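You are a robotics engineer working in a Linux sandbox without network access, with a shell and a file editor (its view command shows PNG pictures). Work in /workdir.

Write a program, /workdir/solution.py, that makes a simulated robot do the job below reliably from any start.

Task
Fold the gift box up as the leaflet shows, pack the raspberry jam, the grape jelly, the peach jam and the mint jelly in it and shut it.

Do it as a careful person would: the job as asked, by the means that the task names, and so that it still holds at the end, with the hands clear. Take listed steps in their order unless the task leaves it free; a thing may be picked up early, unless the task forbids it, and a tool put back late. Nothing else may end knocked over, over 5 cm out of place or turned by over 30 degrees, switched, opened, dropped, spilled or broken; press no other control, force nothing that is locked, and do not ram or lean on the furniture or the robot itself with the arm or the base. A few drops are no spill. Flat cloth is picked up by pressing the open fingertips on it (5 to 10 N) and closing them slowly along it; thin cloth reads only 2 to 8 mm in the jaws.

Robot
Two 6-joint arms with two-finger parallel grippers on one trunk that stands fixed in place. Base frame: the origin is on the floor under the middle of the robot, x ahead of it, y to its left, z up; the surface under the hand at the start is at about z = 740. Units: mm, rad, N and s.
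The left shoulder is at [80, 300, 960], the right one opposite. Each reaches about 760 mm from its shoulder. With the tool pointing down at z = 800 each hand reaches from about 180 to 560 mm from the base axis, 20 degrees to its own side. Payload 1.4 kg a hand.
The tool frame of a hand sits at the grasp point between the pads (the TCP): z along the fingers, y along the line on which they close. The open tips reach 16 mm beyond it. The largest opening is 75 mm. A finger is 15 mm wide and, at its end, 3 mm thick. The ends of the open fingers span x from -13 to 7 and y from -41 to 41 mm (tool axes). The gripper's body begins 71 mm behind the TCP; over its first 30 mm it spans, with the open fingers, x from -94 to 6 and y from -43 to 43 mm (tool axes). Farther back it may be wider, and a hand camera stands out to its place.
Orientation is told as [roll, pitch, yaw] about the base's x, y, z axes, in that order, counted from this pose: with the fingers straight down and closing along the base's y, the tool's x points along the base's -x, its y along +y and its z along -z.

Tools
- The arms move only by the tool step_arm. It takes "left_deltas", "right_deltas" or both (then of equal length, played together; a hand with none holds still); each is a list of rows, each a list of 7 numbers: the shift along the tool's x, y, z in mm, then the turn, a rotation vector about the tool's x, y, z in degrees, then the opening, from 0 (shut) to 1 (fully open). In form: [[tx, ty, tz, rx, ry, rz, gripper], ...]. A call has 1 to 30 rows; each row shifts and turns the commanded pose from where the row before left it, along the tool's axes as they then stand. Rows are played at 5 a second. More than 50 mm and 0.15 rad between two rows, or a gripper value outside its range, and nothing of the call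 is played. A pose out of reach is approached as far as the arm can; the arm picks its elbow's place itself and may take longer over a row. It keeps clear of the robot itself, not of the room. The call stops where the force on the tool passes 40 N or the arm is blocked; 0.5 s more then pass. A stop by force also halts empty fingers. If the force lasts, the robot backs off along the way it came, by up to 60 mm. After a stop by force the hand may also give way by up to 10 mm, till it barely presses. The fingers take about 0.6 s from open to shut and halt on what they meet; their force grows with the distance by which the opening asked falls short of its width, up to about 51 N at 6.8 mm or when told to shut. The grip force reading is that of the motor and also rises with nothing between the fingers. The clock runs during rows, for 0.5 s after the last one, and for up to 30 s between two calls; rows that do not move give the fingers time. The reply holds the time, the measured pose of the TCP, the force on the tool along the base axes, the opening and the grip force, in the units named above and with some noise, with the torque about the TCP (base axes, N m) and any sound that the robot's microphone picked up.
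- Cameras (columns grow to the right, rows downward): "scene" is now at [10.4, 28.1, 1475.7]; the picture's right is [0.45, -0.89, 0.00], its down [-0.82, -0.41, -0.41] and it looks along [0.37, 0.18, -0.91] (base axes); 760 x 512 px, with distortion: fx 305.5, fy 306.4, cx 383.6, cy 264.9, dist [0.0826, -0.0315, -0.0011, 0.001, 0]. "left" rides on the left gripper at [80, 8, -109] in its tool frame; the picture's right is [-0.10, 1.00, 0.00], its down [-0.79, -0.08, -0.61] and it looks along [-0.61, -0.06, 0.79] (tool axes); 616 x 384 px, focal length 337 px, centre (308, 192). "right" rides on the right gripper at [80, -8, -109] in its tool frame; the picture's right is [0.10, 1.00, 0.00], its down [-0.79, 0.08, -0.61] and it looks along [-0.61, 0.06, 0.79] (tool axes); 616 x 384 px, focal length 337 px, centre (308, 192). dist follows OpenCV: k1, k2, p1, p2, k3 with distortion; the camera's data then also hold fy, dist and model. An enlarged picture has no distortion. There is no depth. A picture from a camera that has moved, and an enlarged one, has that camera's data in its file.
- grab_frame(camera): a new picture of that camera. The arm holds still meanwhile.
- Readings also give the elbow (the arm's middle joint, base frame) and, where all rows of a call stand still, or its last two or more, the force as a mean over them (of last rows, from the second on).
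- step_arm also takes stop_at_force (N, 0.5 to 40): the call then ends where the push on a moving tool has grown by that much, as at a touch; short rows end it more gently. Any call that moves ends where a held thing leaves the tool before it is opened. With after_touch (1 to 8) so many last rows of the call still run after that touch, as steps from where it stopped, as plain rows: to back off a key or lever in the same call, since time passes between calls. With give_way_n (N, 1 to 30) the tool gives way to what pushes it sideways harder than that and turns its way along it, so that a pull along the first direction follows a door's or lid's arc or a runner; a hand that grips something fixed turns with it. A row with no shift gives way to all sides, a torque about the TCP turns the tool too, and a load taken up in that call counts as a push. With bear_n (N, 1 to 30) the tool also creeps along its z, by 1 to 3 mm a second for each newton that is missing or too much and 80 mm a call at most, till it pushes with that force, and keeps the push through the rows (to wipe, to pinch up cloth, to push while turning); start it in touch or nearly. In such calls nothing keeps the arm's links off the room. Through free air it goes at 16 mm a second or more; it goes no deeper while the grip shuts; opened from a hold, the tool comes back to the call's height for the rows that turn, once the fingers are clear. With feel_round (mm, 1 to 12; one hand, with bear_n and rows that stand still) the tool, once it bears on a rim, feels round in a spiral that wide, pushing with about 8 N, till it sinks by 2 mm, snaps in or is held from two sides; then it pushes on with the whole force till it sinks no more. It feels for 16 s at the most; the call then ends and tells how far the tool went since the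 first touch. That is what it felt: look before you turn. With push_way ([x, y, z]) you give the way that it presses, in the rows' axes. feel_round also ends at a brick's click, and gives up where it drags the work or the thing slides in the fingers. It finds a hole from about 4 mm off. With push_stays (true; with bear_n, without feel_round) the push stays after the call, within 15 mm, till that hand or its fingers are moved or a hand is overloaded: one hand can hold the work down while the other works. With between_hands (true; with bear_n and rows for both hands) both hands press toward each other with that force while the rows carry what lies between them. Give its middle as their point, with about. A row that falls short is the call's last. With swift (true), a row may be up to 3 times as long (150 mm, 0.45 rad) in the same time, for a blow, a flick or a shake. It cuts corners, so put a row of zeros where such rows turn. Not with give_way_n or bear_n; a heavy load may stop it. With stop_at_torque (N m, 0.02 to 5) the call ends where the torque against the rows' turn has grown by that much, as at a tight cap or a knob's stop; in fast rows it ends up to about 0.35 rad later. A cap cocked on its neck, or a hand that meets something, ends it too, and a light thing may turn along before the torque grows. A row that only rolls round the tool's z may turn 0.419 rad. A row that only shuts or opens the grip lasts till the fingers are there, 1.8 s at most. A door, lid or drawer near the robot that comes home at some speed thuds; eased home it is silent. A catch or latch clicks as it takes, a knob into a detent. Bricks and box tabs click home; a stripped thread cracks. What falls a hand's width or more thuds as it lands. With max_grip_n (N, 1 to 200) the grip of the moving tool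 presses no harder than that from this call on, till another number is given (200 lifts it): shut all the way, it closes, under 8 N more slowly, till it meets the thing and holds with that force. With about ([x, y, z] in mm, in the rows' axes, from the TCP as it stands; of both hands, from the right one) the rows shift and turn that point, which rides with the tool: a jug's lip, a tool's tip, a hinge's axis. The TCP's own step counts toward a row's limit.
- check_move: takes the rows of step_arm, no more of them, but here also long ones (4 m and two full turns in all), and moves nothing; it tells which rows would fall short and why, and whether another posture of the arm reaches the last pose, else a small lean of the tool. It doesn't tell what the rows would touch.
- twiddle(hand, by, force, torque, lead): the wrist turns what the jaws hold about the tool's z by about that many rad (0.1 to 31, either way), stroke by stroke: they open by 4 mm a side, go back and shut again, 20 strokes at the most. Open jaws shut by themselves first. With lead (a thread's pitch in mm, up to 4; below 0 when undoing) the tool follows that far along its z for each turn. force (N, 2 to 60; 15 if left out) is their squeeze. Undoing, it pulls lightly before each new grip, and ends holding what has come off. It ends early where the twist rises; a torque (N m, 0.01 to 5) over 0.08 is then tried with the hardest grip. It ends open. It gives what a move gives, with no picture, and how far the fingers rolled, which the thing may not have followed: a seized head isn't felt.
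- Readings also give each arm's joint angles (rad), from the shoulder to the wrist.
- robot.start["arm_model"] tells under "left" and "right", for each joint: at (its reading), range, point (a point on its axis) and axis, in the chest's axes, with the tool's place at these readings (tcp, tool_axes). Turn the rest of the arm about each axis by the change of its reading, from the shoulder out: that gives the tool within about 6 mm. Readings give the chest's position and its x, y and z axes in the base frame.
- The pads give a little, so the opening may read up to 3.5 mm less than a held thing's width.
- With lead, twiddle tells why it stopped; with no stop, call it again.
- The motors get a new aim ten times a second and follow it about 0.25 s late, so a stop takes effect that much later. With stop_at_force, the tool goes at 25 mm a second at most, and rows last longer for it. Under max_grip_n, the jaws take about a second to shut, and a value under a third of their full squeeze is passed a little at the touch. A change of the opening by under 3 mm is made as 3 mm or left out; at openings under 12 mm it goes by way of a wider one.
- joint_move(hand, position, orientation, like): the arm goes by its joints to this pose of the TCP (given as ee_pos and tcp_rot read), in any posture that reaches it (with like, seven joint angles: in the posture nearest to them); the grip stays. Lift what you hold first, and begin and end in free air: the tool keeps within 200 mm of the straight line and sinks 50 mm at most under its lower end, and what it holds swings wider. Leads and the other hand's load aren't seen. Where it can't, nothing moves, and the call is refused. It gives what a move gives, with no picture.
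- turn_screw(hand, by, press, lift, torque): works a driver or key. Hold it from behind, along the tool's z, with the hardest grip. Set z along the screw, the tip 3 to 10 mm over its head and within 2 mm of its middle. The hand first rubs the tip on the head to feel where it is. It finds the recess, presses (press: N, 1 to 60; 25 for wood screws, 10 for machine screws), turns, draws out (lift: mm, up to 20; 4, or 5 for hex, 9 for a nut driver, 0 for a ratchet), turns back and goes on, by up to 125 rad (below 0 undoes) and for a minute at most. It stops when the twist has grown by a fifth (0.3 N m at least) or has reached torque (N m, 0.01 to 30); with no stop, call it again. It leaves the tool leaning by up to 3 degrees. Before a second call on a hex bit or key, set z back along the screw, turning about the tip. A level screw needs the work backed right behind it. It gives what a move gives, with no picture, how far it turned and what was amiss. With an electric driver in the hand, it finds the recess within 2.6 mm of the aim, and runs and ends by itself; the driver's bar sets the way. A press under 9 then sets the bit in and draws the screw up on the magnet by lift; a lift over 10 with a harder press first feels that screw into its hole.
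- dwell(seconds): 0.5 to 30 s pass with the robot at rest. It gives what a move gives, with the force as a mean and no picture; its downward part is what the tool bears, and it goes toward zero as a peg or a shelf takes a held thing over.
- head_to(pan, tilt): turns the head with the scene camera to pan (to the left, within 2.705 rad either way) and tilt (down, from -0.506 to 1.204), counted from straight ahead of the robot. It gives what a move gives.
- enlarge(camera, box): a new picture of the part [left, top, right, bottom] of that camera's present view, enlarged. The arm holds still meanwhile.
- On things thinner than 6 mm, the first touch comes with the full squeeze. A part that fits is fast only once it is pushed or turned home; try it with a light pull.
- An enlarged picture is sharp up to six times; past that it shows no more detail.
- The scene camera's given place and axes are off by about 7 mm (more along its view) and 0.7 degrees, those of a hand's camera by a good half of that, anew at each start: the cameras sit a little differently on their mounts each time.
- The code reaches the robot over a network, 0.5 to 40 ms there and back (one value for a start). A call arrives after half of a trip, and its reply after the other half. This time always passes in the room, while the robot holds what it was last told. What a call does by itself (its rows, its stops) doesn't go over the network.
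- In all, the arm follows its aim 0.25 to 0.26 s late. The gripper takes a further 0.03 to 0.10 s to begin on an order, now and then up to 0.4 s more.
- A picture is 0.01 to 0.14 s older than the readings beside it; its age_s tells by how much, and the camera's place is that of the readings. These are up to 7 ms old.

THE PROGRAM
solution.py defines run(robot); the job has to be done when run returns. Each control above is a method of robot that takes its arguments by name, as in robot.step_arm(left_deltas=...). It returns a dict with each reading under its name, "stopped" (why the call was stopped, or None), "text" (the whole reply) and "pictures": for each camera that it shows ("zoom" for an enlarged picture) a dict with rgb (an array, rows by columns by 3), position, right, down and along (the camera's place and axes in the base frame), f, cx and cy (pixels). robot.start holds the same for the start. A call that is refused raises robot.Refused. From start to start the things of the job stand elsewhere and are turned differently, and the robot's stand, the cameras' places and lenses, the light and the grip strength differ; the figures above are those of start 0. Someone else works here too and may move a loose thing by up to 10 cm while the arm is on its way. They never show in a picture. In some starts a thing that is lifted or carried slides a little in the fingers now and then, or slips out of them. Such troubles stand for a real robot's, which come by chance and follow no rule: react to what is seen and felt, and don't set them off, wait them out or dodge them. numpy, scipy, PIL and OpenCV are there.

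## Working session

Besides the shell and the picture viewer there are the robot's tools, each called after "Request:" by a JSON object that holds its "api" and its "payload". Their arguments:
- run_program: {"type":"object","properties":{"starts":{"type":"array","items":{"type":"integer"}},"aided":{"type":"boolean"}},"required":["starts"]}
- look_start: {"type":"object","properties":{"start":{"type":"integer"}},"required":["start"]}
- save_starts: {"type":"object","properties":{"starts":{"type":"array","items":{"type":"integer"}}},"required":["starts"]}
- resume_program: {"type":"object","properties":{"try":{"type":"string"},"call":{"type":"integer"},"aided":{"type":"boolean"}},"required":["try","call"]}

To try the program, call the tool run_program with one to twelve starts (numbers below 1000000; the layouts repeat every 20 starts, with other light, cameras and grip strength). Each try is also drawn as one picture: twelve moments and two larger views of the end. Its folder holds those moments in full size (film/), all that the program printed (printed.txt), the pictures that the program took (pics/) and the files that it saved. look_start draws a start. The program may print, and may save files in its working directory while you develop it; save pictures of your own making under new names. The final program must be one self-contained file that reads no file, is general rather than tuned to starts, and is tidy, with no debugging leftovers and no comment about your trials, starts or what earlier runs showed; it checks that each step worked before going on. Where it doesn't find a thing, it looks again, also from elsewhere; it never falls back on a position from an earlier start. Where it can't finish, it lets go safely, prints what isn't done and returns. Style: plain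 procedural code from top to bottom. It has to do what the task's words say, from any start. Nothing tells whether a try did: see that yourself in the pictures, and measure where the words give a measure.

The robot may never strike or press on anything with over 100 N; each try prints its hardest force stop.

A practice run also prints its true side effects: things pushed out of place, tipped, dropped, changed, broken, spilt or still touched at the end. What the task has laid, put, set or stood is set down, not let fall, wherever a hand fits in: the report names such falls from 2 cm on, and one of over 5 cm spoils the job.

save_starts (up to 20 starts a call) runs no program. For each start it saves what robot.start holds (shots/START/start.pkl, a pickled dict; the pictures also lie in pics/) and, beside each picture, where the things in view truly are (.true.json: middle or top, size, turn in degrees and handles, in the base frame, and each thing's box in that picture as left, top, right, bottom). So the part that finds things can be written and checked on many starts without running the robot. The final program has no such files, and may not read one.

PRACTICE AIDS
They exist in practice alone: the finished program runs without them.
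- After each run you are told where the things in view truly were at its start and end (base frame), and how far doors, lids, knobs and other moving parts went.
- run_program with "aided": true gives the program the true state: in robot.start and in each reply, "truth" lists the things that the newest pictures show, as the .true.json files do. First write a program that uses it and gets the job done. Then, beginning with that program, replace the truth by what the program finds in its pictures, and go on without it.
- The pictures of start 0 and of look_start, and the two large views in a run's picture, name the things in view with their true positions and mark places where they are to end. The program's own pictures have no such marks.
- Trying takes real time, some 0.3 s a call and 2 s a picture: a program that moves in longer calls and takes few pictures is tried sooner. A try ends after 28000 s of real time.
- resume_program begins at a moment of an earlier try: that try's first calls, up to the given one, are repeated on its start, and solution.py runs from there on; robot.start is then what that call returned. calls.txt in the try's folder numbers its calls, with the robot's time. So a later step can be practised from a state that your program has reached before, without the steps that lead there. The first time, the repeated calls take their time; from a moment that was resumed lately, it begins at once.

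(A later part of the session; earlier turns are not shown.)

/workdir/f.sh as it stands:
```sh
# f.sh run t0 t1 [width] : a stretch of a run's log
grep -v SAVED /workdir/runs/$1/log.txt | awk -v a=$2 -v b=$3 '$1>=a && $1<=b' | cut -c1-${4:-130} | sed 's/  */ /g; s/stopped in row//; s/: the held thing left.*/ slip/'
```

```bash
cd /workdir && ls && sh f.sh 090_start269 700 835 150; cat dev/c_7main.py
```

```text
b.sh
dev
dev_old
drop.sh
f.sh
k.sh
l.sh
m.sh
pics
r.sh
runs
shots
solution.py
start0
 704.7 LOOK 392,16,-1 true 392,16,-1 lid=-2 front=90 back=90
 704.7 packed ['r', 'g', 'p'] ['12,-20', '13,75', '18,32']
 704.7 jars {'m': '518,-408'} None
 704.7 ===== pack all the jars 3
 708.5 sight m 518,-408 515,-409
 709.7 sight m 515,-409 514,-409
 713.7 jar r 135,-423,31 e -3,0,-4 F 1,0,2 g42 
 722.1 set r 13,-67,33 e -1,-1,-3 F 0,0,2 g42 
 727.6 LOOK 392,16,-1 true 392,16,-1 lid=-2 front=90 back=90
 727.6 packed ['r', 'g', 'p', 'm'] ['11,-67', '13,-14', '13,76', '18,32']
 727.6 jars {} None
 727.6 ===== bend the left wing 0
 735.8 tuck held r 44,-20,189 e -2,0,-4 F 0,-1,12 g2 
 739.9 wing TRUTH 
 740.9 f l 51,152,110 e -1,1,-1 F 2,0,0 g68 
 741.8 f l 38,152,110 e -6,0,-1 F 3,-1,0 g75 
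 742.7 f l 21,146,110 e -6,-1,-1 F 3,0,1 g75 
 743.6 f l -3,130,108 e 6,0,1 F 2,1,0 g75 
 744.6 f l -1,111,107 e 0,-1,2 F 3,1,-2 g75 
 745.6 f l 3,95,109 e 1,-1,0 F 0,1,-1 g59 
 746.8 f l 6,88,109 e 0,1,0 F 1,1,-1 g39 
 748.0 f l 14,81,109 e -1,0,0 F -1,1,0 g30 
 749.2 f l 18,78,109 e 2,-1,0 F -2,1,0 g24 
 750.5 f l 22,74,108 e 1,0,1 F -1,1,1 g19 
 761.9 LOOK 392,16,-1 true 392,16,-1 lid=-2 LW=78 front=90 back=90
 761.9 ===== bend the left wing 1
 771.6 tuck held r 46,-18,186 e -4,-2,-2 F 1,0,15 g2 
 775.8 wing TRUTH 
 776.8 f l 51,153,107 e -1,0,2 F 2,0,0 g68 
 777.7 f l 33,153,110 e -1,0,-1 F 2,1,0 g75 
 778.6 f l 16,146,108 e -1,-1,1 F 2,0,-1 g75 
 779.6 f l 4,129,110 e -1,1,-1 F 2,1,0 g75 
 780.5 f l 0,110,108 e 0,0,1 F 1,0,0 g75 
 781.5 f l 6,94,111 e -2,0,-2 F 2,1,0 g60 
 782.2 f l 8,90,109 e -1,0,0 F 2,1,0 g39 
 782.9 f l 12,81,109 e 1,0,0 F -1,1,0 g29 
 784.1 f l 18,77,108 e 1,-1,1 F -2,1,0 g23 
 785.4 f l 21,74,108 e 2,0,1 F -2,0,0 g20 
 797.2 LOOK 392,16,-1 true 392,16,-1 lid=-2 LW=80 front=90 back=90
 797.2 ===== bend the left wing 2
 806.2 tuck held r 44,-17,187 e -3,-3,-2 F 1,2,16 g2 
 810.3 wing TRUTH 
 811.3 f l 49,152,107 e 1,2,2 F -1,-1,0 g68 
 812.2 f l 34,153,110 e -2,0,-1 F 3,0,-1 g75 
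 813.1 f l 18,146,108 e -2,-1,1 F 1,0,0 g75 
 814.1 f l 3,130,109 e 0,-1,0 F -1,-1,0 g75 
 815.1 f l 0,108,110 e 0,2,-1 F 1,1,1 g75 
 816.0 f l 5,94,108 e -1,-1,1 F 1,0,0 g59 
 816.7 f l 7,89,109 e -1,0,0 F 2,1,0 g39 
 817.4 f l 13,80,110 e 1,0,-1 F 0,0,1 g30 
 818.6 f l 18,77,108 e 1,-1,1 F -2,1,0 g24 
 819.9 f l 22,74,109 e 2,0,0 F -2,1,0 g19 
 831.8 LOOK 391,16,0 true 391,16,0 lid=-2 LW=81 front=90 back=90


# ---------------------------------------------------------------- the job

def achieve(what, done, action, check, tries=3):
    """Act and look at the result till it is as it should be."""
    for attempt in range(tries + 1):
        if done():
            return
        if attempt == tries:
            raise Trouble("couldn't " + what)
        log("=====", what, attempt)
        try:
            action()
            park(*HANDS)
        except Trouble as reason:
            log("TROUBLE", str(reason)[:120])
            let_go()
        check()
        save_state(what.replace(" ", "_") + str(attempt))


def placed(goal, distance, angle):
    return max(apart(S.box, goal) / np.array([distance, angle])) < 1


def within(name, low, high):
    return low < S.angles.get(name, 0) < high


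def centre_box(distance=13, angle=4):
    goal = standing_goal()
    achieve("slide the box into reach", lambda: placed(goal, distance, angle), lambda: slide_box(goal), look)


def make_room():
    calibrate(VIEWS[:5])
    goal = flat_goal()

    def clear_table():
        if S.lying:
            stand_up(goal)
        else:
            for name in jars_in_the_way(goal):
                stand_aside(name, goal)

    find_jars()
    achieve("stand the jars aside", lambda: not (S.lying or jars_in_the_way(goal)), clear_table, find_jars, 7)
    find_blank()
    achieve("slide the blank into reach", lambda: placed(goal, 18, 4.5) and room_astride(S.box) > 6,
            lambda: drag_blank(goal), find_blank, 4)
    calibrate(VIEWS)
    save_state("cal")


def raise_walls():
    achieve("raise the front wall", lambda: within("front", 62, 105), fold_front_wall, lambda: look("front"), 9)
    goal = flat_goal()
    achieve("slide the blank straight", lambda: placed(goal, 18, 4), lambda: slide_box(goal), look)
    achieve("raise the back wall", lambda: within("back", 62, 105), fold_back_wall, lambda: look("back"))


def turn_ears_in():
    for hand in HANDS[::-1]:
        centre_box()
        achieve("turn the " + hand + " ears in", lambda: not open_ears(hand), lambda: fold_ears(hand),
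                lambda: look(hand + " front ear", hand + " back ear"))


def lock_side(hand):
    parts = [hand + " outer", hand + " top", hand + " inner"]

    def stands():
        return within(parts[0], 80, 100)

    def clicked():
        return stands() and "click" in S.heard

    def roll_and_press():
        if not clicked():
            centre_box()
            roll_side(hand)
            look(*parts)
        if stands():
            press_rim(hand)
            S.pressed = True

    S.heard, S.pressed = "", False
    achieve("lock the " + hand + " side wall", lambda: clicked() and S.pressed, roll_and_press, lambda: look(*parts), 5)


def roll_sides():
    for hand in HANDS[::-1]:
        lock_side(hand)
    S.locked = dict.fromkeys(["front"] + [hand + part for hand in HANDS for part in (" front ear", " outer")], 90)
    centre_box()
    achieve("set the back wall upright", lambda: within("back", 85, 95), lock_back_wall, lambda: look("back"))
    S.locked.update(dict.fromkeys(["back", "left back ear", "right back ear"], 90))


def pack_jars():
    def pack_next():
        name = next(name for name in FLAVOURS if name not in S.packed)
        if S.lying:
            stand_up(S.box)
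        elif name in S.jars:
            centre_box()
            pack_jar(name)
        else:
            take_out(name)

    def check():
        look()
        check_packed()
        find_jars()

    find_jars()
    achieve("pack all the jars", lambda: len(S.packed) == len(FLAVOURS), pack_next, check, 20)


def bend_flaps():
    for hand in HANDS:
        centre_box()
        achieve("bend the " + hand + " wing", lambda: within(hand + " wing", 82, 110), lambda: fold_wing(hand),
                lambda: look(hand + " wing"))
    centre_box()
    achieve("bend the tuck flap", lambda: within("tuck", 28, 130), fold_tuck, look_at_tuck)


def shut_box():
    centre_box(25, 8)
    achieve("shut the lid", lambda: within("lid", 87, 140) and within("tuck", 78, 130), shut_lid, look_at_lid, 5)


STEPS = [("find the box and the jars", survey), ("make room to work", make_room), ("raise the front and back walls", raise_walls),
         ("turn the ears in", turn_ears_in), ("roll the side walls over", roll_sides), ("pack the jars", pack_jars),
         ("bend the lid's flaps", bend_flaps), ("shut the lid", shut_box)]


def work_through(steps):
    for index, (_, step) in enumerate(steps):
        try:
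            step()
        except (Trouble, S.robot.Refused) as reason:
            let_go()
            print("Stopped:", reason)
            print("Not done:", "; ".join(name for name, _ in steps[index:]))
            return
    print("The box is folded, packed and shut.")
```

```bash
cd /workdir && cat dev/c_5lid.py
```

```text
# ---------------------------------------------------------------- the lid

def flap_station(axes, name, angle, spot, lid=0, slack=0):
    """The front fingertip on a spot of one of the lid's flaps, and the other finger behind the lid."""
    frames = panel_frames({"back": 90, "lid": lid, name: angle})
    tip = carry(frames[name], [*spot, 0])
    depth = carry(inverse(frames["lid"]), tip)[2] / abs(frames["lid"][:3, 2] @ axes[:, 1])
    gap = min(depth + slack, FULL_GAP)
    point = pad_end(-np.sign(axes[0, 1]), gap, 3)
    return to(at(axes, tip, point), gap, point=point)


def tuck_station(hand, tuck, slack, reach, lid, tilt=0):
    side = SIDE[hand]
    axes = rot_y(-tilt) @ tool_axes(-90 * side, -30 * side)
    return flap_station(axes, "tuck", tuck, (185.8 + reach, 10 * side), lid, slack)


def wing_station(hand, wing, slack):
    side = SIDE[hand]
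    return flap_station(tool_axes(-90 * side, -62 * side), hand + " wing", wing, (149, side * 154), 0, slack)


def tuck_grip(hand, y, lean, tuck=0, lid=0, pitch=None, gap=CARD):
    """The pose that has the back fingertip on the tuck flap, with the fingers along the flap unless a pitch is given."""
    side = SIDE[hand]
    spot = carry(panel_frames({"back": 90, "lid": lid, "tuck": tuck})["tuck"], [185.8 + 39, y * side, 0])
    axes = rot_y(-(lid + tuck if pitch is None else pitch)) @ tool_axes(-90 * side, -lean * side)
    return at(axes, spot, pad_end(side, gap))


def hold_tuck(hand, y, lean):
    """Pinch the upright tuck flap and press the box to the table by it."""
    grip = tuck_grip(hand, y, lean)
    fly({hand: backed(grip, 40)}, 60)
    go(hand, to(grip, pace=15), to(gap=0), max_grip_n=200)
    if gap_now(hand) < 0.8:
        raise Trouble("the fingers missed the tuck flap")
    go(hand, to(grip, push=[0, 0, -10]))
    st(hand, "tuck held")


def fold_wing(hand):
    """With the box held by the other hand, sweep a wing forward and squeeze it toward the lid."""
    holder = other(hand)
    hold_tuck(holder, 20, 28)
    first = wing_station(hand, -40, FULL_GAP).frame
    fly({hand: backed(first, 45)}, FULL_GAP)
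    go(hand, first)
    snap("wing", (60, 70), (20, 120 * SIDE[hand]))
    steps = [(angle, FULL_GAP) for angle in (-10, 15, 40, 68, 95)] + [(118, 20), (125, 2), (140, 0), (150, 0), (157, 0)]
    follow(hand, [wing_station(hand, *step) for step in steps])
    wait(3)
    last = wing_station(hand, 85, FULL_GAP)
    go(hand, wing_station(hand, 135, 0), wing_station(hand, 115, 15), last, pace=15)
    go(hand, backed(last.frame, 50))
    S.angles[hand + " wing"] = 92
    grip = tool_now(holder, True)
    go(holder, grip, to(gap=50), backed(grip, 45))


def fold_tuck():
    """Bend the tuck flap forward in a pinch, and then on with the back fingertip."""
    hand, y, lean = "left", -55, 40

    def station(tuck, pitch, gap, push=None):
        return to(tuck_grip(hand, y, lean, tuck, 3, pitch, gap), gap, push, pad_end(SIDE[hand], gap))

    hold_tuck(hand, y, lean)
    snap("tuck", (60, 60), (20, 60))
    for tuck in (20, 40, 58, 72):
        go(hand, to(tuck_grip(hand, y, lean, tuck, 3), push=[1.5, 0, -8]), pace=12)
        st(hand, "rot")
    for step in ((76, 74, 13), (86, 70, 18), (96, 66, 24), (106, 64, 30), (116, 64, 36)):
        go(hand, station(*step, [2.5, 0, -8]), pace=8)
        st(hand, "on", pad_end(SIDE[hand], step[2]))
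    wait(2)
    go(hand, station(95, 64, 36), station(75, 64, 36), station(58, 60, 36), pace=12)
    go(hand, backed(station(58, 60, 36).frame, 45))
    S.angles["tuck"] = 60


def look_at_tuck():
    """Once bent, the tuck flap hardly shows in the box's outline, so its cut edge tells how it stands."""
    picture = look("tuck")
    dashes = cv2.GaussianBlur(box_clues(picture)[1], (0, 0), 2)
    edge = [[245, y, CARD / 2] for y in range(-84, 85, 2)]

    def shown(tuck):
        frame = S.box @ panel_frames({**S.angles, "tuck": tuck})["tuck"]
        return sample(dashes, project(picture, picture["at"], carry(frame, edge))).mean()

    S.angles["tuck"] = max(range(-10, 126), key=shown)
    log("tuck by edge", S.angles["tuck"], "%.2f" % shown(S.angles["tuck"]))


def lid_station(hand, lid, tilt, gap, force):
    """The back fingertip on the lid."""
    side = SIDE[hand]
    point = pad_end(side, gap, 3)
    spot = carry(panel_frames({"back": 90, "lid": lid})["lid"], [106.2 + 58, 10 * side, 0])
    return to(at(rot_y(-tilt) @ tool_axes(-90 * side, -30 * side), spot, point), gap, [-0.15 * force, 0, -force], point)


def lead_tuck_in(hand):
    """Squeeze the tuck flap toward the lid and bring both down, so that the flap goes in behind the front wall."""
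    start = max(S.angles.get("lid", 0), 2)
    first = tuck_station(hand, S.angles["tuck"] - 10, FULL_GAP, 46, start, 0.55 * start)
    fly({hand: backed(first.frame, 40)}, FULL_GAP)
    go(hand, first)
    snap("lid", (60, 60), (0, -80))
    follow(hand, [tuck_station(hand, *step, start + 2, 0.55 * start)
                  for step in ((75, FULL_GAP, 46), (98, FULL_GAP, 44), (114, 12, 41), (120, 0, 38 - start / 6))], most=30)
    follow(hand, [tuck_station(hand, 120, 0, 38 - lid / 6, lid, 0.55 * lid) for lid in (12, 16, 22, 30, 38, 45, 51, 57, 62)
                  if lid > start + 4], most=30)


def shut_lid():
    hand, lid = "left", S.angles.get("lid", 0)
    if lid < 52:
        lead_tuck_in(hand)
        steps = [(67, 24, 30, 6), (73, 11, 31, 7), (79, 0, 33, 8)]
    else:
        first = lid_station(hand, lid - 10, -8, 38, 0).frame
        fly({hand: raised(first, 40)}, 38)
        go(hand, first)
        steps = [(angle, -8, 38, 8) for angle in (67, 73, 79) if angle > lid]
    for step in steps + [(85, -8, 38, 10), (90, -10, 40, 14)]:
        go(hand, lid_station(hand, *step), pace=8)
        st(hand, "home", pad_end(SIDE[hand], step[2], 3))
    wait(8)
    lift_off(hand)
    S.angles.update(lid=90, tuck=90)


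def look_at_lid():
    """From above, a lid that is ajar looks much like a shut one, so a hand's camera looks from the side too."""
    expected = {name: S.angles.get(name, 0) for name in ("lid", "tuck")}
    look(*expected)
    fly({"left": at(tool_axes(-90, -25), (10, 250, 55))}, FULL_GAP)
    S.angles.update(expected)
    picture = hand_picture("left")
    guess = (S.box, dict(S.angles))  # dev
    seen = fit_box(picture, tuple(expected))[1]
    S.angles.update({name: seen[name] for name in expected})
    log_look(picture, guess, tuple(expected))  # dev
    park("left")
```

```bash
cd /workdir && cat r.sh f.sh; ls runs/ | tail -15; ls runs/090_start269 | head -80; for d in runs/089_* runs/090_* runs/087_*; do echo -n "$d: "; grep -h "LOOK.*LW=" $d/printed.txt | head -4 | sed 's/.*lid=/lid=/; s/ front.*//' | tr '\n' '|'; echo; done
```

```text
# r.sh prefix : one-screen digest of a batch
cd /workdir; date +%T
for d in runs/$1_*; do echo "## $d t=$(tail -n 1 $d/log.txt | awk '{print $1}') $(tail -n 2 $d/printed.txt | cut -c1-140 | tr '\n' '|')"
grep -E "===== .* [1-9]$|TROUBLE|STOP|ENDED|tight|MISS" $d/log.txt | grep -vE "STOP.*left the tool|front wall [12]$|all the jars [123]$" | sed 's/  */ /g; s/stopped in row//; s/the force on the tool passed its limit at//; s/(the readings.*//; s/out of reach, approached as far as the arm can//; s/=====/again:/; s/MISS \([a-z]*\).*/MISS \1/' | cut -c1-${2:-110} | awk '{k=$2 $3 $4 $5} k!=p{print} {p=k}' | head -${3:-14}; done
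# f.sh run t0 t1 [width] : a stretch of a run's log
grep -v SAVED /workdir/runs/$1/log.txt | awk -v a=$2 -v b=$3 '$1>=a && $1<=b' | cut -c1-${4:-130} | sed 's/  */ /g; s/stopped in row//; s/: the held thing left.*/ slip/'
089_start266
089_start267
089_start268
090_start269
090_start270
090_start271
090_start272
090_start273
090_start274
090_start275
090_start276
090_start277
090_start278
090_start279
090_start280
bend_the_left_wing0.pkl
bend_the_left_wing1.pkl
bend_the_left_wing2.pkl
cal.pkl
calls.txt
film
film.png
lock_the_left_side_wall0.pkl
lock_the_right_side_wall0.pkl
log.txt
look_0170.pkl
look_0185.pkl
look_0212.pkl
look_0254.pkl
look_0261.pkl
look_0297.pkl
look_0333.pkl
look_0365.pkl
look_0371.pkl
look_0404.pkl
look_0410.pkl
look_0425.pkl
look_0443.pkl
look_0462.pkl
look_0481.pkl
look_0498.pkl
look_0523.pkl
look_0547.pkl
look_0571.pkl
pack_all_the_jars0.pkl
pack_all_the_jars1.pkl
pack_all_the_jars2.pkl
pack_all_the_jars3.pkl
pics
printed.txt
raise_the_back_wall0.pkl
raise_the_front_wall0.pkl
raise_the_front_wall1.pkl
raise_the_front_wall2.pkl
set_the_back_wall_upright0.pkl
slide_the_blank_into_reach0.pkl
slide_the_box_into_reach0.pkl
solution.py
stand_the_jars_aside0.pkl
turn_the_left_ears_in0.pkl
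turn_the_right_ears_in0.pkl
runs/089_start257: 
runs/089_start258: 
runs/089_start259: 
runs/089_start260: 
runs/089_start261: 
runs/089_start262: 
runs/089_start263: 
runs/089_start264: 
runs/089_start265: 
runs/089_start266: 
runs/089_start267: 
runs/089_start268: 
runs/090_start269: 
runs/090_start270: 
runs/090_start271: 
runs/090_start272: 
runs/090_start273: 
runs/090_start274: 
runs/090_start275: 
runs/090_start276: 
runs/090_start277: 
runs/090_start278: 
runs/090_start279: 
runs/090_start280: 
runs/087_start241: 
runs/087_start244: 
runs/087_start246: 
runs/087_start248: 
runs/087_start249: 
runs/087_start250: 
runs/087_start251: 
runs/087_start252: 
runs/087_start253: 
runs/087_start254: 
runs/087_start255: 
runs/087_start256: 
```

```bash
cd /workdir && cat dev/a_core.py
```

```text
"""Fold a roll-end gift box, pack four jars in it and shut it.

Frames: "room" is the base frame as the cameras see it; "box" has its origin on the table under the
middle of the box's floor, x toward the lid, y to the left and z up. Lengths are mm, angles degrees
unless they are joint angles or rotation vectors.
"""
import re
from contextlib import suppress
from functools import partial
from types import SimpleNamespace

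import cv2
import numpy as np
from scipy.ndimage import map_coordinates
from scipy.optimize import least_squares, linear_sum_assignment
from scipy.spatial import cKDTree
from scipy.spatial.transform import Rotation

HANDS = ("left", "right")
SIDE = {"left": 1, "right": -1}
JOINTS = [0, 1, 3, 4, 5, 6]
TABLE = 740.0
DOWN = np.diag([-1.0, 1.0, -1.0])
FULL_GAP = 75.0
TIP_Z = 16.0
TIP = (0.0, 0.0, TIP_Z)

S = SimpleNamespace()


class Trouble(Exception):
    """A step could not be done."""


# ---------------------------------------------------------------- geometry

def turn(vector):
    vector = np.asarray(vector, float)
    angle = np.linalg.norm(vector)
    if angle < 1e-12:
        return np.eye(3)
    x, y, z = vector / angle
    cross = np.array([[0, -z, y], [z, 0, -x], [-y, x, 0]])
    return np.eye(3) + np.sin(angle) * cross + (1 - np.cos(angle)) * (cross @ cross)


def rotvec(matrix):
    return Rotation.from_matrix(matrix).as_rotvec()


def rot_x(degrees):
    return turn([np.radians(degrees), 0, 0])


def rot_y(degrees):
    return turn([0, np.radians(degrees), 0])


def rot_z(degrees):
    return turn([0, 0, np.radians(degrees)])


def pose(axes=np.eye(3), place=(0, 0, 0)):
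    matrix = np.eye(4)
    matrix[:3, :3] = axes
    matrix[:3, 3] = place
    return matrix


def inverse(frame):
    return pose(frame[:3, :3].T, -frame[:3, :3].T @ frame[:3, 3])


def carry(frame, points):
    return np.asarray(points, float) @ frame[:3, :3].T + frame[:3, 3]


def unit(vector):
    vector = np.asarray(vector, float)
    return vector / np.linalg.norm(vector, axis=-1, keepdims=True)


def nearest_rotation(matrix):
    u, _, v = np.linalg.svd(matrix)
    return u @ v


def flat_pose(x, y, yaw):
    return pose(rot_z(yaw), [x, y, TABLE])


def yaw_of(frame):
    return np.degrees(np.arctan2(frame[1, 0], frame[0, 0]))


def between(first, second, share):
    axes = first[:3, :3] @ turn(share * rotvec(first[:3, :3].T @ second[:3, :3]))
    return pose(axes, first[:3, 3] + share * (second[:3, 3] - first[:3, 3]))


def apart(first, second):
    """Distance (mm) and turn (degrees) between two poses."""
    return (np.linalg.norm(second[:3, 3] - first[:3, 3]),
            np.degrees(np.linalg.norm(rotvec(first[:3, :3].T @ second[:3, :3]))))


# ---------------------------------------------------------------- arm model

# What an arm's calibration holds: joint offsets, sag per N m, shift and lean of its foot, and the
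# turn and shift of its camera on the mount. First the usual value, then the usual spread.
OFFSET, SAG, FOOT, LEAN, EYE_TURN, EYE_SHIFT = (slice(0, 6), slice(6, 12), slice(12, 15), slice(15, 18),
                                                slice(18, 21), slice(21, 24))
USUAL = np.r_[np.zeros(6), 0, 0.04, 0.12, 0.45, 0.45, 0.3, np.zeros(12)]
SPREAD = np.r_[[3.0] * 6, 0.01, 0.05, 0.1, 0.15, 0.15, 0.15, [12.0] * 3, 0.4, 0.6, 0.4, [0.4] * 3, [4.0] * 3]
STIFFNESS = np.array([250.0, 300.0, 300.0, 14.0, 14.0, 10.0])


def load_arm(start, hand):
    model = start["arm_model"][hand]
    chest = np.round(start["chest position"])
    return SimpleNamespace(
        zero=np.array(model["at"])[JOINTS], limits=np.array(model["range"])[JOINTS],
        points=np.array(model["point"])[JOINTS] + chest, axes=unit(np.array(model["axis"])[JOINTS]),
        tool=pose(nearest_rotation(np.array(model["tool_axes"]).T), np.array(model["tcp"]) + chest),
        fit=USUAL.copy(), eye=None, views=[], tips=[], lens=None, aim=None, sent=None, joints=None, bias=None, gap=FULL_GAP,
        load=None, taken_from=None)


def chain(arm, joints):
    """The tool's pose and each joint's point and axis by the maker's model."""
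    axes, place, points, directions = np.eye(3), np.zeros(3), [], []
    for point, axis, angle in zip(arm.points, arm.axes, joints - arm.zero):
        points.append(axes @ point + place)
        directions.append(axes @ axis)
        step = turn(axis * angle)
        place = place + axes @ (point - step @ point)
        axes = axes @ step
    return pose(axes, place) @ arm.tool, np.array(points), np.array(directions)


def weight_torques(arm, joints):
    tool, points, axes = chain(arm, joints)
    middles = np.array([points[0], (points[1] + points[2]) / 2, (points[2] + points[3]) / 2, points[4], points[5],
                        carry(tool, [-35, 0, -90])])
    weights = np.array([0, 1.3, 1.0, 0.45, 0.4, 0.7]) * 9.81e-3
    arms = (weights[None, :, None] * (middles[None] - points[:, None]) * np.triu(np.ones((6, 6)))[..., None]).sum(1)
    return axes[:, 1] * arms[:, 0] - axes[:, 0] * arms[:, 1]


def foot_pose(arm, fit):
    return pose(turn(np.radians(fit[LEAN])), arm.points[0] + fit[FOOT]) @ pose(place=-arm.points[0])


def joint_error(fit, torques):
    return np.radians(fit[OFFSET] + fit[SAG] * torques)


def true_pose(arm, joints, fit=None, torques=None):
    """Where the tool really is at these joint readings."""
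    fit = arm.fit if fit is None else fit
    torques = weight_torques(arm, joints) if torques is None else torques
    return foot_pose(arm, fit) @ chain(arm, joints + joint_error(fit, torques))[0]


def solve(arm, target, joints, limits):
    """Joint angles that put the maker's model at the target, and what is left of the way there."""
    scale = np.array([1, 1, 1, 150, 150, 150.0])
    joints = joints.copy()
    for _ in range(40):
        tool, points, axes = chain(arm, joints)
        miss = np.r_[target[:3, 3] - tool[:3, 3], rotvec(target[:3, :3] @ tool[:3, :3].T)] * scale
        if np.linalg.norm(miss) < 0.03:
            break
        jacobian = np.vstack([np.cross(axes, tool[:3, 3] - points).T, axes.T]) * scale[:, None]
        step = np.linalg.solve(jacobian.T @ jacobian + 4 * np.eye(6), jacobian.T @ miss)
        joints = np.clip(joints + step * min(1, 0.4 / np.abs(step).max()), limits[:, 0], limits[:, 1])
    return joints, np.linalg.norm(miss)


def joints_for(arm, target, near=None):
    """Joint readings at which the tool really is at the target, and by how much it misses."""
    near = arm.joints if near is None else near
    error = joint_error(arm.fit, weight_torques(arm, near))
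    limits = arm.limits + error[:, None] + [0.02, -0.02]
    limits[2, 0] = 0.35
    joints, miss = solve(arm, inverse(foot_pose(arm, arm.fit)) @ target, near + error, limits)
    return joints - joint_error(arm.fit, weight_torques(arm, joints - error)), miss


def read_pose(hand):
    axes = Rotation.from_euler("xyz", S.reply[hand + "_tcp_rot"]).as_matrix() @ DOWN
    return pose(axes, S.reply[hand + "_ee_pos"])


def read_joints(hand):
    arm = S.arms[hand]
    return solve(arm, read_pose(hand), np.array(S.reply[hand + "_joint angles"])[JOINTS], arm.limits + [-1, 1])[0]


def load_torques(arm, joints, force, torque=(0, 0, 0), point=(0, 0, 0)):
    """Joint torques (N m) from a force at a point of the tool and a torque, both along the room's axes."""
    tool, points, axes = chain(arm, joints)
    return np.cross(axes, carry(tool, point) - points) @ force / 1000 + axes @ torque


def tool_now(hand, loaded=False):
    arm, joints = S.arms[hand], read_joints(hand)
    torques = weight_torques(arm, joints)
    if loaded:
        torques = torques + load_torques(arm, joints, S.reply[hand + "_force"], S.reply[hand + "_wrist_torque"])
    return true_pose(arm, joints, torques=torques)


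def strain(hand, target, force, point=TIP):
    """How far to overshoot each joint so that the tool, held at the target by what it touches, pushes with that force."""
    arm = S.arms[hand]
    torques = load_torques(arm, joints_for(arm, target)[0], S.box[:3, :3] @ force, point=point)
    return torques * (1 / STIFFNESS + np.radians(arm.fit[SAG]))


def trail(hand):
    """How far each joint stays behind what it was told."""
    arm = S.arms[hand]
    return arm.joints + arm.bias - read_joints(hand)


def gap_now(hand):
    return S.reply[hand + "_finger_gap"]


def felt(hand):
    """The force on the tool along the box's axes."""
    return S.box[:3, :3].T @ S.reply[hand + "_force"]


def take_stock(hand):
    """Start the commands afresh from where the hand stands."""
    arm = S.arms[hand]
    arm.joints, arm.bias, arm.sent, arm.aim = read_joints(hand), np.zeros(6), read_pose(hand), tool_now(hand)


# ---------------------------------------------------------------- motion

def note(reply):
    """Keep the newest readings, and all that was said and heard."""
    S.reply = {**S.reply, **reply}
    S.heard += reply["text"]
    return reply


def wait(seconds):
    note(S.robot.dwell(seconds=seconds))


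def row_toward(hand, frame, gap, bias):
    """The next row of a hand's command, which keeps just clear of the trunk."""
    arm = S.arms[hand]
    arm.aim, arm.gap, arm.bias = frame, gap, bias
    arm.joints, miss = joints_for(arm, frame)
    asked = np.clip(arm.joints + bias, arm.limits[:, 0] + 0.01, arm.limits[:, 1] - 0.01)
    if miss > 3: log("MISS", hand, miss, arm.joints)  # dev
    if miss > 40:
        raise Trouble("the " + hand + " arm can't reach there")
    step = inverse(arm.sent) @ pose(place=[np.clip(4 - trunk_room(hand, asked), 0, 14), 0, 0]) @ chain(arm, asked)[0]
    shift, spin = step[:3, 3], rotvec(step[:3, :3])
    share = min(1, 49.5 / (np.linalg.norm(shift) + 1e-9), 0.149 / (np.linalg.norm(spin) + 1e-9))
    arm.sent = arm.sent @ pose(turn(share * spin), share * shift)
    return [round(float(value), 4) for value in (*(share * shift), *np.degrees(share * spin), np.clip(gap / FULL_GAP, 0, 1))]


def send(paths, options):
    """Send one call's rows. Returns why it ended early, or None."""
    states, rows = {hand: [dict(vars(S.arms[hand]))] for hand in paths}, {hand + "_deltas": [] for hand in paths}
    try:
        for hand, path in paths.items():
            for entry in path:
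                rows[hand + "_deltas"].append(row_toward(hand, *entry))
                states[hand].append(dict(vars(S.arms[hand])))
        reply = note(S.robot.step_arm(**rows, **options))
    except (Trouble, S.robot.Refused) as reason:
        for hand in paths:
            vars(S.arms[hand]).update(states[hand][0])
        raise Trouble(str(reason))
    short = re.search(r"\w+ hand out of reach.*?row (\d+).*", reply["text"])
    for hand in HANDS:
        halted = reply["stopped"] and (hand in paths or "(" + hand + " hand)" in reply["stopped"])
        if halted or hand + " hand out of reach" in reply["text"]:
            take_stock(hand)
        elif short and hand in paths:
            vars(S.arms[hand]).update(states[hand][int(short.group(1))])
    return reply["stopped"] or (short and short.group())


def play(paths, **options):
    """Play paths {hand: [(pose, gap, bias), ...]}, one entry a row.

    A call also ends where card slips from between the fingers, where a row falls short, and where a hand that only
    holds the box down is overloaded; then the rest is played. Any other stop is trouble.
    """
    length, first, halts = max(len(path) for path in paths.values()), 0, 0
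    paths = {hand: path + path[-1:] * (length - len(path)) for hand, path in paths.items()}
    while first < length:
        holds = {hand: (arm.aim, arm.gap, 0.7 * arm.bias) for hand, arm in S.arms.items() if hand not in paths}
        halt = send({hand: path[first:first + 30] for hand, path in paths.items()}, options)
        if not halt:
            first += 30
            continue
        log("STOP", halt[:200 if "reach" in halt else 110])
        row = re.search(r"row (\d+)", halt)
        holders = [hand for hand in holds if "(" + hand + " hand)" in halt]
        slipped = "left the tool" in halt and not any(S.arms[hand].load for hand in paths)
        halts += not slipped
        if not row or halts > 3 or not (slipped or holders or "out of reach" in halt):
            raise Trouble(halt)
        for hand in holders:
            play({hand: [holds[hand]] * 2})
        first += int(row.group(1)) - ("out of reach" not in halt)


def to(frame=None, gap=None, push=None, point=TIP, bias=None, pace=None):
    """A station of a path: a pose, a finger gap, and a push (box axes, at a point of the tool) or a joint bias."""
    return SimpleNamespace(frame=frame, gap=gap, push=push, point=point, bias=bias, pace=pace)


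def line(hand, stations, pace=25.0, spin=7.0):
    """Rows along straight lines through stations or bare poses."""
    arm = S.arms[hand]
    here, gap, bias, rows = arm.aim, arm.gap, arm.bias, []
    for station in stations:
        station = to(station) if isinstance(station, np.ndarray) else station
        there = here if station.frame is None else station.frame
        new_gap = gap if station.gap is None else station.gap
        new_bias = np.zeros(6) if station.bias is None else station.bias
        if station.push is not None:
            new_bias = new_bias + strain(hand, there, station.push, station.point)
        distance, angle = apart(here, there)
        count = int(np.ceil(max(distance / (station.pace or pace), angle / spin, abs(new_gap - gap) / 25,
                                np.abs(new_bias - bias).max() / 0.05, 1)))
        for share in np.arange(1, count + 1) / count:
            rows.append((between(here, there, share), gap + share * (new_gap - gap), bias + share * (new_bias - bias)))
        here, gap, bias = there, new_gap, new_bias
    return rows


def other(hand):
    return HANDS[hand == "left"]


def raised(frame, height):
    return pose(place=[0, 0, height]) @ frame


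def backed(frame, distance):
    return frame @ pose(place=[0, 0, -distance])


def both(stations, pace=25.0, spin=7.0, **options):
    """Move both hands at once through stations(hand)."""
    play({hand: line(hand, stations(hand), pace, spin) for hand in HANDS}, **options)


def go(hand, *stations, pace=25.0, **options):
    play({hand: line(hand, stations, pace)}, **options)


def begin(robot):
    S.robot, S.reply, S.heard = robot, robot.start, ""
    S.box, S.angles, S.locked = None, {}, {}
    S.jars, S.lying, S.missed, S.packed = {}, None, None, []
    S.leaflet = S.drawings = np.zeros((0, 3))
    S.arms = {hand: load_arm(robot.start, hand) for hand in HANDS}
    for hand in HANDS:
        take_stock(hand)
```

```bash
cd /workdir && for d in runs/089_* runs/090_* runs/087_* runs/081_* runs/080_*; do echo -n "$(basename $d): "; grep -h "LOOK.*LW=" $d/log.txt | head -5 | sed 's/.*lid=[-0-9]* //; s/ front.*//' | tr '\n' '|'; echo; done; sh r.sh 090 110 8; ls runs/090_start269/pics | tail -12; ls runs/090_start269/film
```

```text
089_start257: LW=94|
089_start258: LW=94|
089_start259: LW=95|
089_start260: LW=96|
089_start261:  742.2 LOOK 392,10,0 true 392,10,0 LW=94|
089_start262: LW=96|
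089_start263:  756.9 LOOK 398,3,-1 true 398,3,-1 LW=96|
089_start264:  728.4 LOOK 404,7,-1 true 404,7,-1 LW=94|
089_start265:  846.4 LOOK 408,2,0 true 408,2,0 LW=94|
089_start266: LW=95|
089_start267: LW=93|
089_start268:  786.6 LOOK 395,-24,0 true 395,-24,0 LW=93|
090_start269: LW=78|LW=80|LW=81|
090_start270: LW=95|
090_start271: LW=94|
090_start272:  772.3 LOOK 394,8,0 true 394,8,0 LW=94|
090_start273: LW=95|
090_start274: LW=77| 824.7 LOOK 396,-2,-2 true 396,-2,-2 LW=97|
090_start275:  708.3 LOOK 392,-6,0 true 392,-6,0 LW=94|
090_start276:  754.5 LOOK 418,3,-1 true 418,3,-1 LW=94|
090_start277:  713.7 LOOK 397,2,-1 true 397,2,-1 LW=93|
090_start278: LW=95|
090_start279: LW=94|
090_start280: LW=95|
087_start241: LW=94|
087_start244: LW=95|
087_start246: LW=95|
087_start248:  680.1 LOOK 392,-2,-1 true 392,-2,-1 LW=95|
087_start249: LW=94|
087_start250: LW=95|
087_start251:  794.4 LOOK 401,-3,-2 true 401,-3,-2 LW=94|
087_start252: LW=94|
087_start253: LW=96|
087_start254:  750.7 LOOK 408,-8,-1 true 408,-8,-1 LW=93|
087_start255:  733.8 LOOK 410,9,0 true 410,9,0 LW=94|
087_start256: LW=95|
081_start227: LW=94|
081_start236: LW=95|
081_start237: LW=95|
081_start238: LW=95|
081_start239:  714.1 LOOK 392,-14,1 true 392,-14,1 LW=94|
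081_start240:  733.0 LOOK 392,-12,0 true 392,-12,0 LW=96|
081_start241: 
081_start242: LW=95|
081_start243: LW=94|
081_start244: LW=93|
081_start245:  756.3 LOOK 391,9,0 true 391,9,0 LW=94|
081_start247:  755.9 LOOK 398,19,0 true 398,19,0 LW=93|
080_start224:  713.8 LOOK 392,4,-1 true 392,4,-1 LW=94|
080_start225:  764.5 LOOK 412,0,0 true 412,0,0 LW=94|
080_start226: LW=95|
080_start227: 
080_start228:  721.3 LOOK 403,-7,1 true 403,-7,1 LW=95|
080_start229:  796.2 LOOK 384,5,-1 true 384,5,-1 LW=94|
080_start230:  708.5 LOOK 389,-8,-1 true 389,-8,-1 LW=94|
080_start231: LW=95|
080_start232:  791.2 LOOK 403,-9,-1 true 403,-9,-1 LW=78|LW=98|
080_start233: LW=94|
080_start234:  760.7 LOOK 386,3,0 true 386,3,0 LW=94|
080_start235:  734.2 LOOK 401,0,0 true 401,0,0 LW=94|
10:42:52
## runs/090_start269 t=831.8 Stopped: couldn't bend the left wing|Not done: bend the lid's flaps; shut the lid|
 761.9 again: bend the left wing 1
## runs/090_start270 t=912.6 The box is folded, packed and shut.|
 255.9 again: raise the front wall 3
 730.3 TROUBLE  3 (right hand): the held thing left the tool; the commanded pose is now the measured one
 738.2 again: pack all the jars 4
## runs/090_start271 t=917.9 The box is folded, packed and shut.|
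 131.6 again: slide the blank into reach 1
## runs/090_start272 t=879.4 The box is folded, packed and shut.|
## runs/090_start273 t=859.5 The box is folded, packed and shut.|
## runs/090_start274 t=936.0 The box is folded, packed and shut.|
 262.7 again: raise the front wall 3
 791.5 again: bend the left wing 1
## runs/090_start275 t=820.9 The box is folded, packed and shut.|
## runs/090_start276 t=871.4 The box is folded, packed and shut.|
 115.6 again: slide the blank into reach 1
## runs/090_start277 t=829.6 The box is folded, packed and shut.|
## runs/090_start278 t=957.2 The box is folded, packed and shut.|
 310.7 again: raise the front wall 3
 926.9 again: shut the lid 1
## runs/090_start279 t=831.4 The box is folded, packed and shut.|
## runs/090_start280 t=863.6 The box is folded, packed and shut.|
 243.1 again: raise the front wall 3
556_zoom.json
556_zoom.png
572_zoom.json
572_zoom.png
579_zoom.json
579_zoom.png
597_zoom.json
597_zoom.png
604_zoom.json
604_zoom.png
622_zoom.json
622_zoom.png
00_0s.png
01_27s.png
02_69s.png
03_105s.png
04_143s.png
05_192s.png
06_292s.png
07_408s.png
08_508s.png
09_597s.png
10_739s.png
11_832s.png
```

```bash
cd /workdir && cat dev/d_dev.py | head -150; cat dev/mont.py; sh f.sh 090_start274 755 830 150; sh f.sh 090_start270 790 830 150
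```

```text
import pickle, time, os
np.set_printoptions(precision=1, suppress=True, linewidth=200)
def log(*a):
    s = "%6.1f " % S.reply["t"] + " ".join(("%.1f" % x if isinstance(x, float) else str(x)) for x in a)
    with open("log.txt", "a") as f: f.write(s + "\n")
def where(hand, point=TIP):
    """Where a point of the tool is, in the box's frame."""
    return carry(inverse(S.box) @ tool_now(hand, True), point)


class Counted:
    def __init__(s, robot, n=0): s._r = robot; s.n = n; s.start = robot.start; s.Refused = robot.Refused
    def __getattr__(s, k):
        f = getattr(s._r, k)
        def g(*a, **kw):
            s.n += 1; return f(*a, **kw)
        return g
def save_state(name):
    d = {k: v for k, v in vars(S).items() if k not in ("robot",)}; d["calls"] = S.robot.n
    d["reply"] = {k: v for k, v in S.reply.items() if k != "pictures"}
    for a in S.arms.values():
        if a.lens: a.lens = {k: v for k, v in a.lens.items() if k != "rgb"}
    pickle.dump(d, open(name + ".pkl", "wb"))
    log("SAVED", name, "call", S.robot.n)
def load_state(robot, path):
    vars(S).update(pickle.load(open("/workdir/runs/" + path + ".pkl", "rb"))); S.robot = Counted(robot, S.calls)
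    if not hasattr(S, "locked"): S.locked = {}; S.drawings = S.leaflet[sample(redness(S.wide), project(S.wide, S.wide["at"], S.leaflet)) > 0.12]
    S.lying = getattr(S, "lying", None); S.missed = getattr(S, "missed", None)
    for a in S.arms.values(): a.load = getattr(a, "load", None)
    if not hasattr(S, "gains"): S.gains = {c: colour_gains({"rgb": cv2.imread("/workdir/runs/%s/pics/000_%s.png" % (path.split("/")[0], c))[..., ::-1]}) for c in ("scene", *HANDS)}
def reuse(robot, path):
    """take an earlier calibration of the same start"""
    begin(Counted(robot)); old = pickle.load(open("/workdir/runs/" + path + ".pkl", "rb"))
    for k in ("box", "scene_error", "wide"): setattr(S, k, old[k])
    for h in HANDS:
        for k in ("fit", "eye"): setattr(S.arms[h], k, getattr(old["arms"][h], k))
        take_stock(h)
    S.robot.head_to(pan=0.0, tilt=1.12); S.angles = {}
def short(n):
    n = n.replace("gift box ", "").replace("wall top", "top").replace(" wall", "").replace("lid wing", "wing").replace(" flap", "")
    return n
def abbr(n): return "".join(w[0].upper() for w in n.split()) if " " in n else n
def truth_angles(): return {short(x["name"]): x["now"] for x in S.reply.get("truth", []) if "now" in x}
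def tr(tag=""):
    b = [x for x in S.reply.get("truth", []) if x["name"] == "gift box"]
    log(tag, "TRUTH", (b[0]["centre"], b[0]["yaw"], b[0]["tilt"]) if b else "", ang())
SEEN = {}
def ang(*names):
    return " ".join("%s=%.0f" % (abbr(k), v) for k, v in sorted(truth_angles().items()) if k in names or not names and abs(v - SEEN.get(k, 0)) > 1.4 and SEEN.update({k: v}) is None)
def heard():
    s = [l for l in S.reply["text"].split("\n") if not l.startswith(("t:", "left_", "right_", "chest", "head", "left joints", "right joints", "stop"))]
    return " | ".join(x[:80] for x in s if x.strip())
def v3(v): return ','.join('%d' % round(x) for x in v)
def st(h, tag="", point=TIP):
    B = inverse(S.box); now = where(h, point); aim = carry(B @ S.arms[h].aim, point)
    log(tag, h[0], v3(now), "e", v3(aim - now), "F", v3(felt(h)), "g%.0f" % gap_now(h), ang(), bx(), heard())
LASTBOX = [None]
def bx():
    b = [x for x in S.reply.get("truth", []) if x["name"] == "gift box"]
    if not b: return ""
    now = np.array([*b[0]["centre"][:2], (b[0]["yaw"] + 180) % 180 - 90])
    if LASTBOX[0] is not None and np.abs(now - LASTBOX[0]).max() < 2: return ""
    LASTBOX[0] = now; return "BOX " + v3(now)
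def snap(tag="", r=(170, 260), c=(40, 0)):
    scene_picture(carry(S.box, [[c[0] + x, c[1] + y, 30] for x in (-r[0], r[0]) for y in (-r[1], r[1])])); tr(tag)
def cs(a): return np.cos(np.radians(a)), np.sin(np.radians(a))
def sync(tag=""):
    """box pose and angles from the truth"""
    snap(tag); t = {x["name"]: x for x in S.reply["truth"]}; S.angles.update(truth_angles())
    if "gift box" not in t: return log("no box in truth")
    b = t["gift box"]
    yaws = [b["yaw"] + 90 if b["yaw"] < 0 else b["yaw"] - 90]
    for n in ("gift box front wall", "gift box back wall"):
        if n in t: yaws.append(np.degrees(np.arctan(-t[n]["axis"][0] / t[n]["axis"][1])))
    S.box = flat_pose(b["centre"][0], b["centre"][1], np.mean(yaws))
def true_jars():
    for x in S.reply["truth"]:
        if x["name"][-3:] in ("jam", "lly") and x["name"][0] in S.jars: S.jars[x["name"][0]] = tuple(x["centre"][:2])
def jars_now():
    log([(x["name"][:5], v3(carry(inverse(S.box), x["centre"]))) for x in S.reply["truth"] if x["name"][-3:] in ("jam", "lly")])
VERBOSE = False

def log_look(picture, guess, names):
    A = truth_angles(); b = [x for x in S.reply.get("truth", []) if x["name"] == "gift box"]
    box = flat_pose(*b[0]["centre"][:2], (b[0]["yaw"] + 180) % 180 - 90) if b else S.box
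    pickle.dump(dict(picture=picture, guess=guess, names=names, box=box, angles=dict(S.angles), seen=A), open("look_%04d.pkl" % S.robot.n, "wb"))
    log("LOOK", v3([*S.box[:2, 3], yaw_of(S.box)]), "true", v3([*box[:2, 3], yaw_of(box)]), " ".join("%s=%.0f%s" % (abbr(k), v, "(%.0f)" % A[k] if k in A else "") for k, v in S.angles.items()
        if k in names or v and k in ("floor", "front", "back", "lid", "tuck") or k in A and abs(A[k] - v) > 8))


def peek(hand):
    h = other(hand); side = SIDE[hand]
    fly({h: at(tool_axes(90 * side, 22 * side), (-2, side * 30, 85))}, FULL_GAP)
    p = hand_picture(h); u, v = project(p, p["at"], carry(S.box, [0, 115 * side, 5]))
    note(S.robot.enlarge(camera=h, box=[int(u - 48), int(v - 30), int(u + 48), int(v + 30)])); tr("peek")

def tab(hand, tag=""):
    A = truth_angles(); names = [hand + " " + n for n in ("outer", "top", "inner")]
    if not all(n in A for n in names): return log(tag, "tab unseen", list(A))
    p = carry(panel_frames({n: A[n] for n in names})[names[2]], [0, 261.3 * SIDE[hand], 1.5])
    log(tag, "tab y %.2f z %.2f" % (abs(p[1]), p[2]), "top %.1f" % A[names[1]], "hand", v3(where(hand)), "F", v3(felt(hand)), "g%.1f" % gap_now(hand), "N%.0f" % S.reply[hand + "_grip_force"], heard())

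def auto_state(robot, name):
    import glob
    for f in sorted(glob.glob("/workdir/runs/*/%s.pkl" % name))[::-1]:
        r = pickle.load(open(f, "rb"))["reply"]
        if abs(r["t"] - robot.start["t"]) < 1.5 and np.allclose(r["left_joint angles"], robot.start["left_joint angles"], atol=0.004) and np.allclose(r["right_joint angles"], robot.start["right_joint angles"], atol=0.004):
            load_state(robot, f[14:-4]); return log("state", f)
    raise RuntimeError("no state")
import sys,glob
from PIL import Image,ImageDraw
def mont(files,cols=2,w=760,out='/tmp/a.png'):
    ims=[Image.open(f).convert('RGB') for f in files]; h=max(int(i.height*w/i.width) for i in ims)
    W=Image.new('RGB',(w*cols,h*((len(ims)+cols-1)//cols)))
    for i,x in enumerate(ims):
        x=x.resize((w,int(x.height*w/x.width)),Image.LANCZOS); ImageDraw.Draw(x).text((3,3),files[i].split('/')[-1],fill=(255,255,0)); W.paste(x,((i%cols)*w,(i//cols)*h))
    W.save(out)
if __name__=='__main__':
    mont(sys.argv[3:],int(sys.argv[1]),int(sys.argv[2]))
 759.1 LOOK 396,-2,-2 true 396,-2,-2 lid=-1 front=90 back=90
 759.1 packed ['r', 'g', 'p', 'm'] ['10,-17', '7,77', '12,-70', '13,31']
 759.1 jars {} None
 759.1 ===== bend the left wing 0
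 766.9 tuck held r 44,-19,188 e -3,-1,-4 F 1,1,17 g2 
 771.0 wing TRUTH 
 772.0 f l 51,153,109 e -1,0,0 F 2,0,0 g67 
 772.9 f l 39,154,109 e -7,-1,0 F 4,1,0 g75 
 773.8 f l 22,147,108 e -6,-2,1 F 4,1,0 g75 
 774.7 f l -2,130,108 e 5,0,1 F 2,2,0 g75 
 775.7 f l -1,111,108 e 1,-1,1 F 0,1,0 g75 
 776.6 f l 2,93,110 e 2,0,-1 F 2,1,0 g59 
 777.3 f l 7,90,108 e -1,-1,1 F 1,1,-1 g38 
 778.5 f l 13,81,109 e 1,0,0 F 0,1,0 g29 
 779.8 f l 18,78,109 e 1,-1,0 F -2,1,0 g24 
 780.5 f l 22,72,109 e 2,2,0 F -2,0,0 g20 
 791.5 LOOK 396,-2,-2 true 396,-2,-2 lid=-2 LW=77 front=90 back=90
 791.5 ===== bend the left wing 1
 799.8 tuck held r 44,-19,188 e -2,-1,-3 F 1,2,14 g2 
 804.1 wing TRUTH 
 805.0 f l 51,152,109 e -1,1,0 F 1,0,-1 g68 
 806.0 f l 33,154,108 e -1,-1,1 F 2,0,0 g75 
 806.9 f l 17,145,109 e -2,0,0 F 3,0,-1 g75 
 807.8 f l 4,130,109 e 0,-1,0 F 2,1,-1 g75 
 808.7 f l 2,110,109 e -2,0,0 F 3,0,-1 g75 
 809.6 f l 3,93,108 e 0,0,1 F 2,1,0 g60 
 810.9 f l 7,89,109 e -1,0,0 F 1,0,0 g39 
 811.6 f l 13,81,109 e 1,-1,0 F -2,1,0 g30 
 812.3 f l 18,76,109 e 1,0,0 F -2,1,0 g24 
 813.5 f l 23,73,109 e 0,1,0 F -1,0,2 g20 
 824.7 LOOK 396,-2,-2 true 396,-2,-2 LW=97 front=90 back=90
 824.7 ===== bend the right wing 0
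 797.1 LOOK 393,2,0 true 393,2,0 lid=1 LW=95 front=90 back=90
 797.1 ===== bend the right wing 0
 806.1 tuck held l 41,20,186 e 1,0,-1 F -3,1,12 g2 
 810.5 wing TRUTH 
 811.5 f r 49,-153,109 e 1,0,0 F -2,1,0 g68 
 812.5 f r 37,-153,109 e -5,0,0 F 1,1,-2 g75 
 813.5 f r 20,-146,109 e -4,1,0 F 4,0,-1 g75 
 814.4 f r -3,-130,107 e 6,1,2 F 1,-1,0 g75 
 815.4 f r -2,-110,109 e 1,0,0 F 1,-1,0 g75 
 816.3 f r 1,-93,109 e 3,-1,0 F -2,0,-1 g60 
 817.1 f r 7,-89,109 e -1,0,0 F 1,-1,0 g38 
 818.4 f r 13,-81,109 e 0,0,0 F -1,-2,1 g30 
 819.1 f r 19,-77,108 e 1,1,1 F -3,-1,0 g24 
 820.4 f r 21,-73,109 e 2,-1,0 F -2,-1,0 g20 
```

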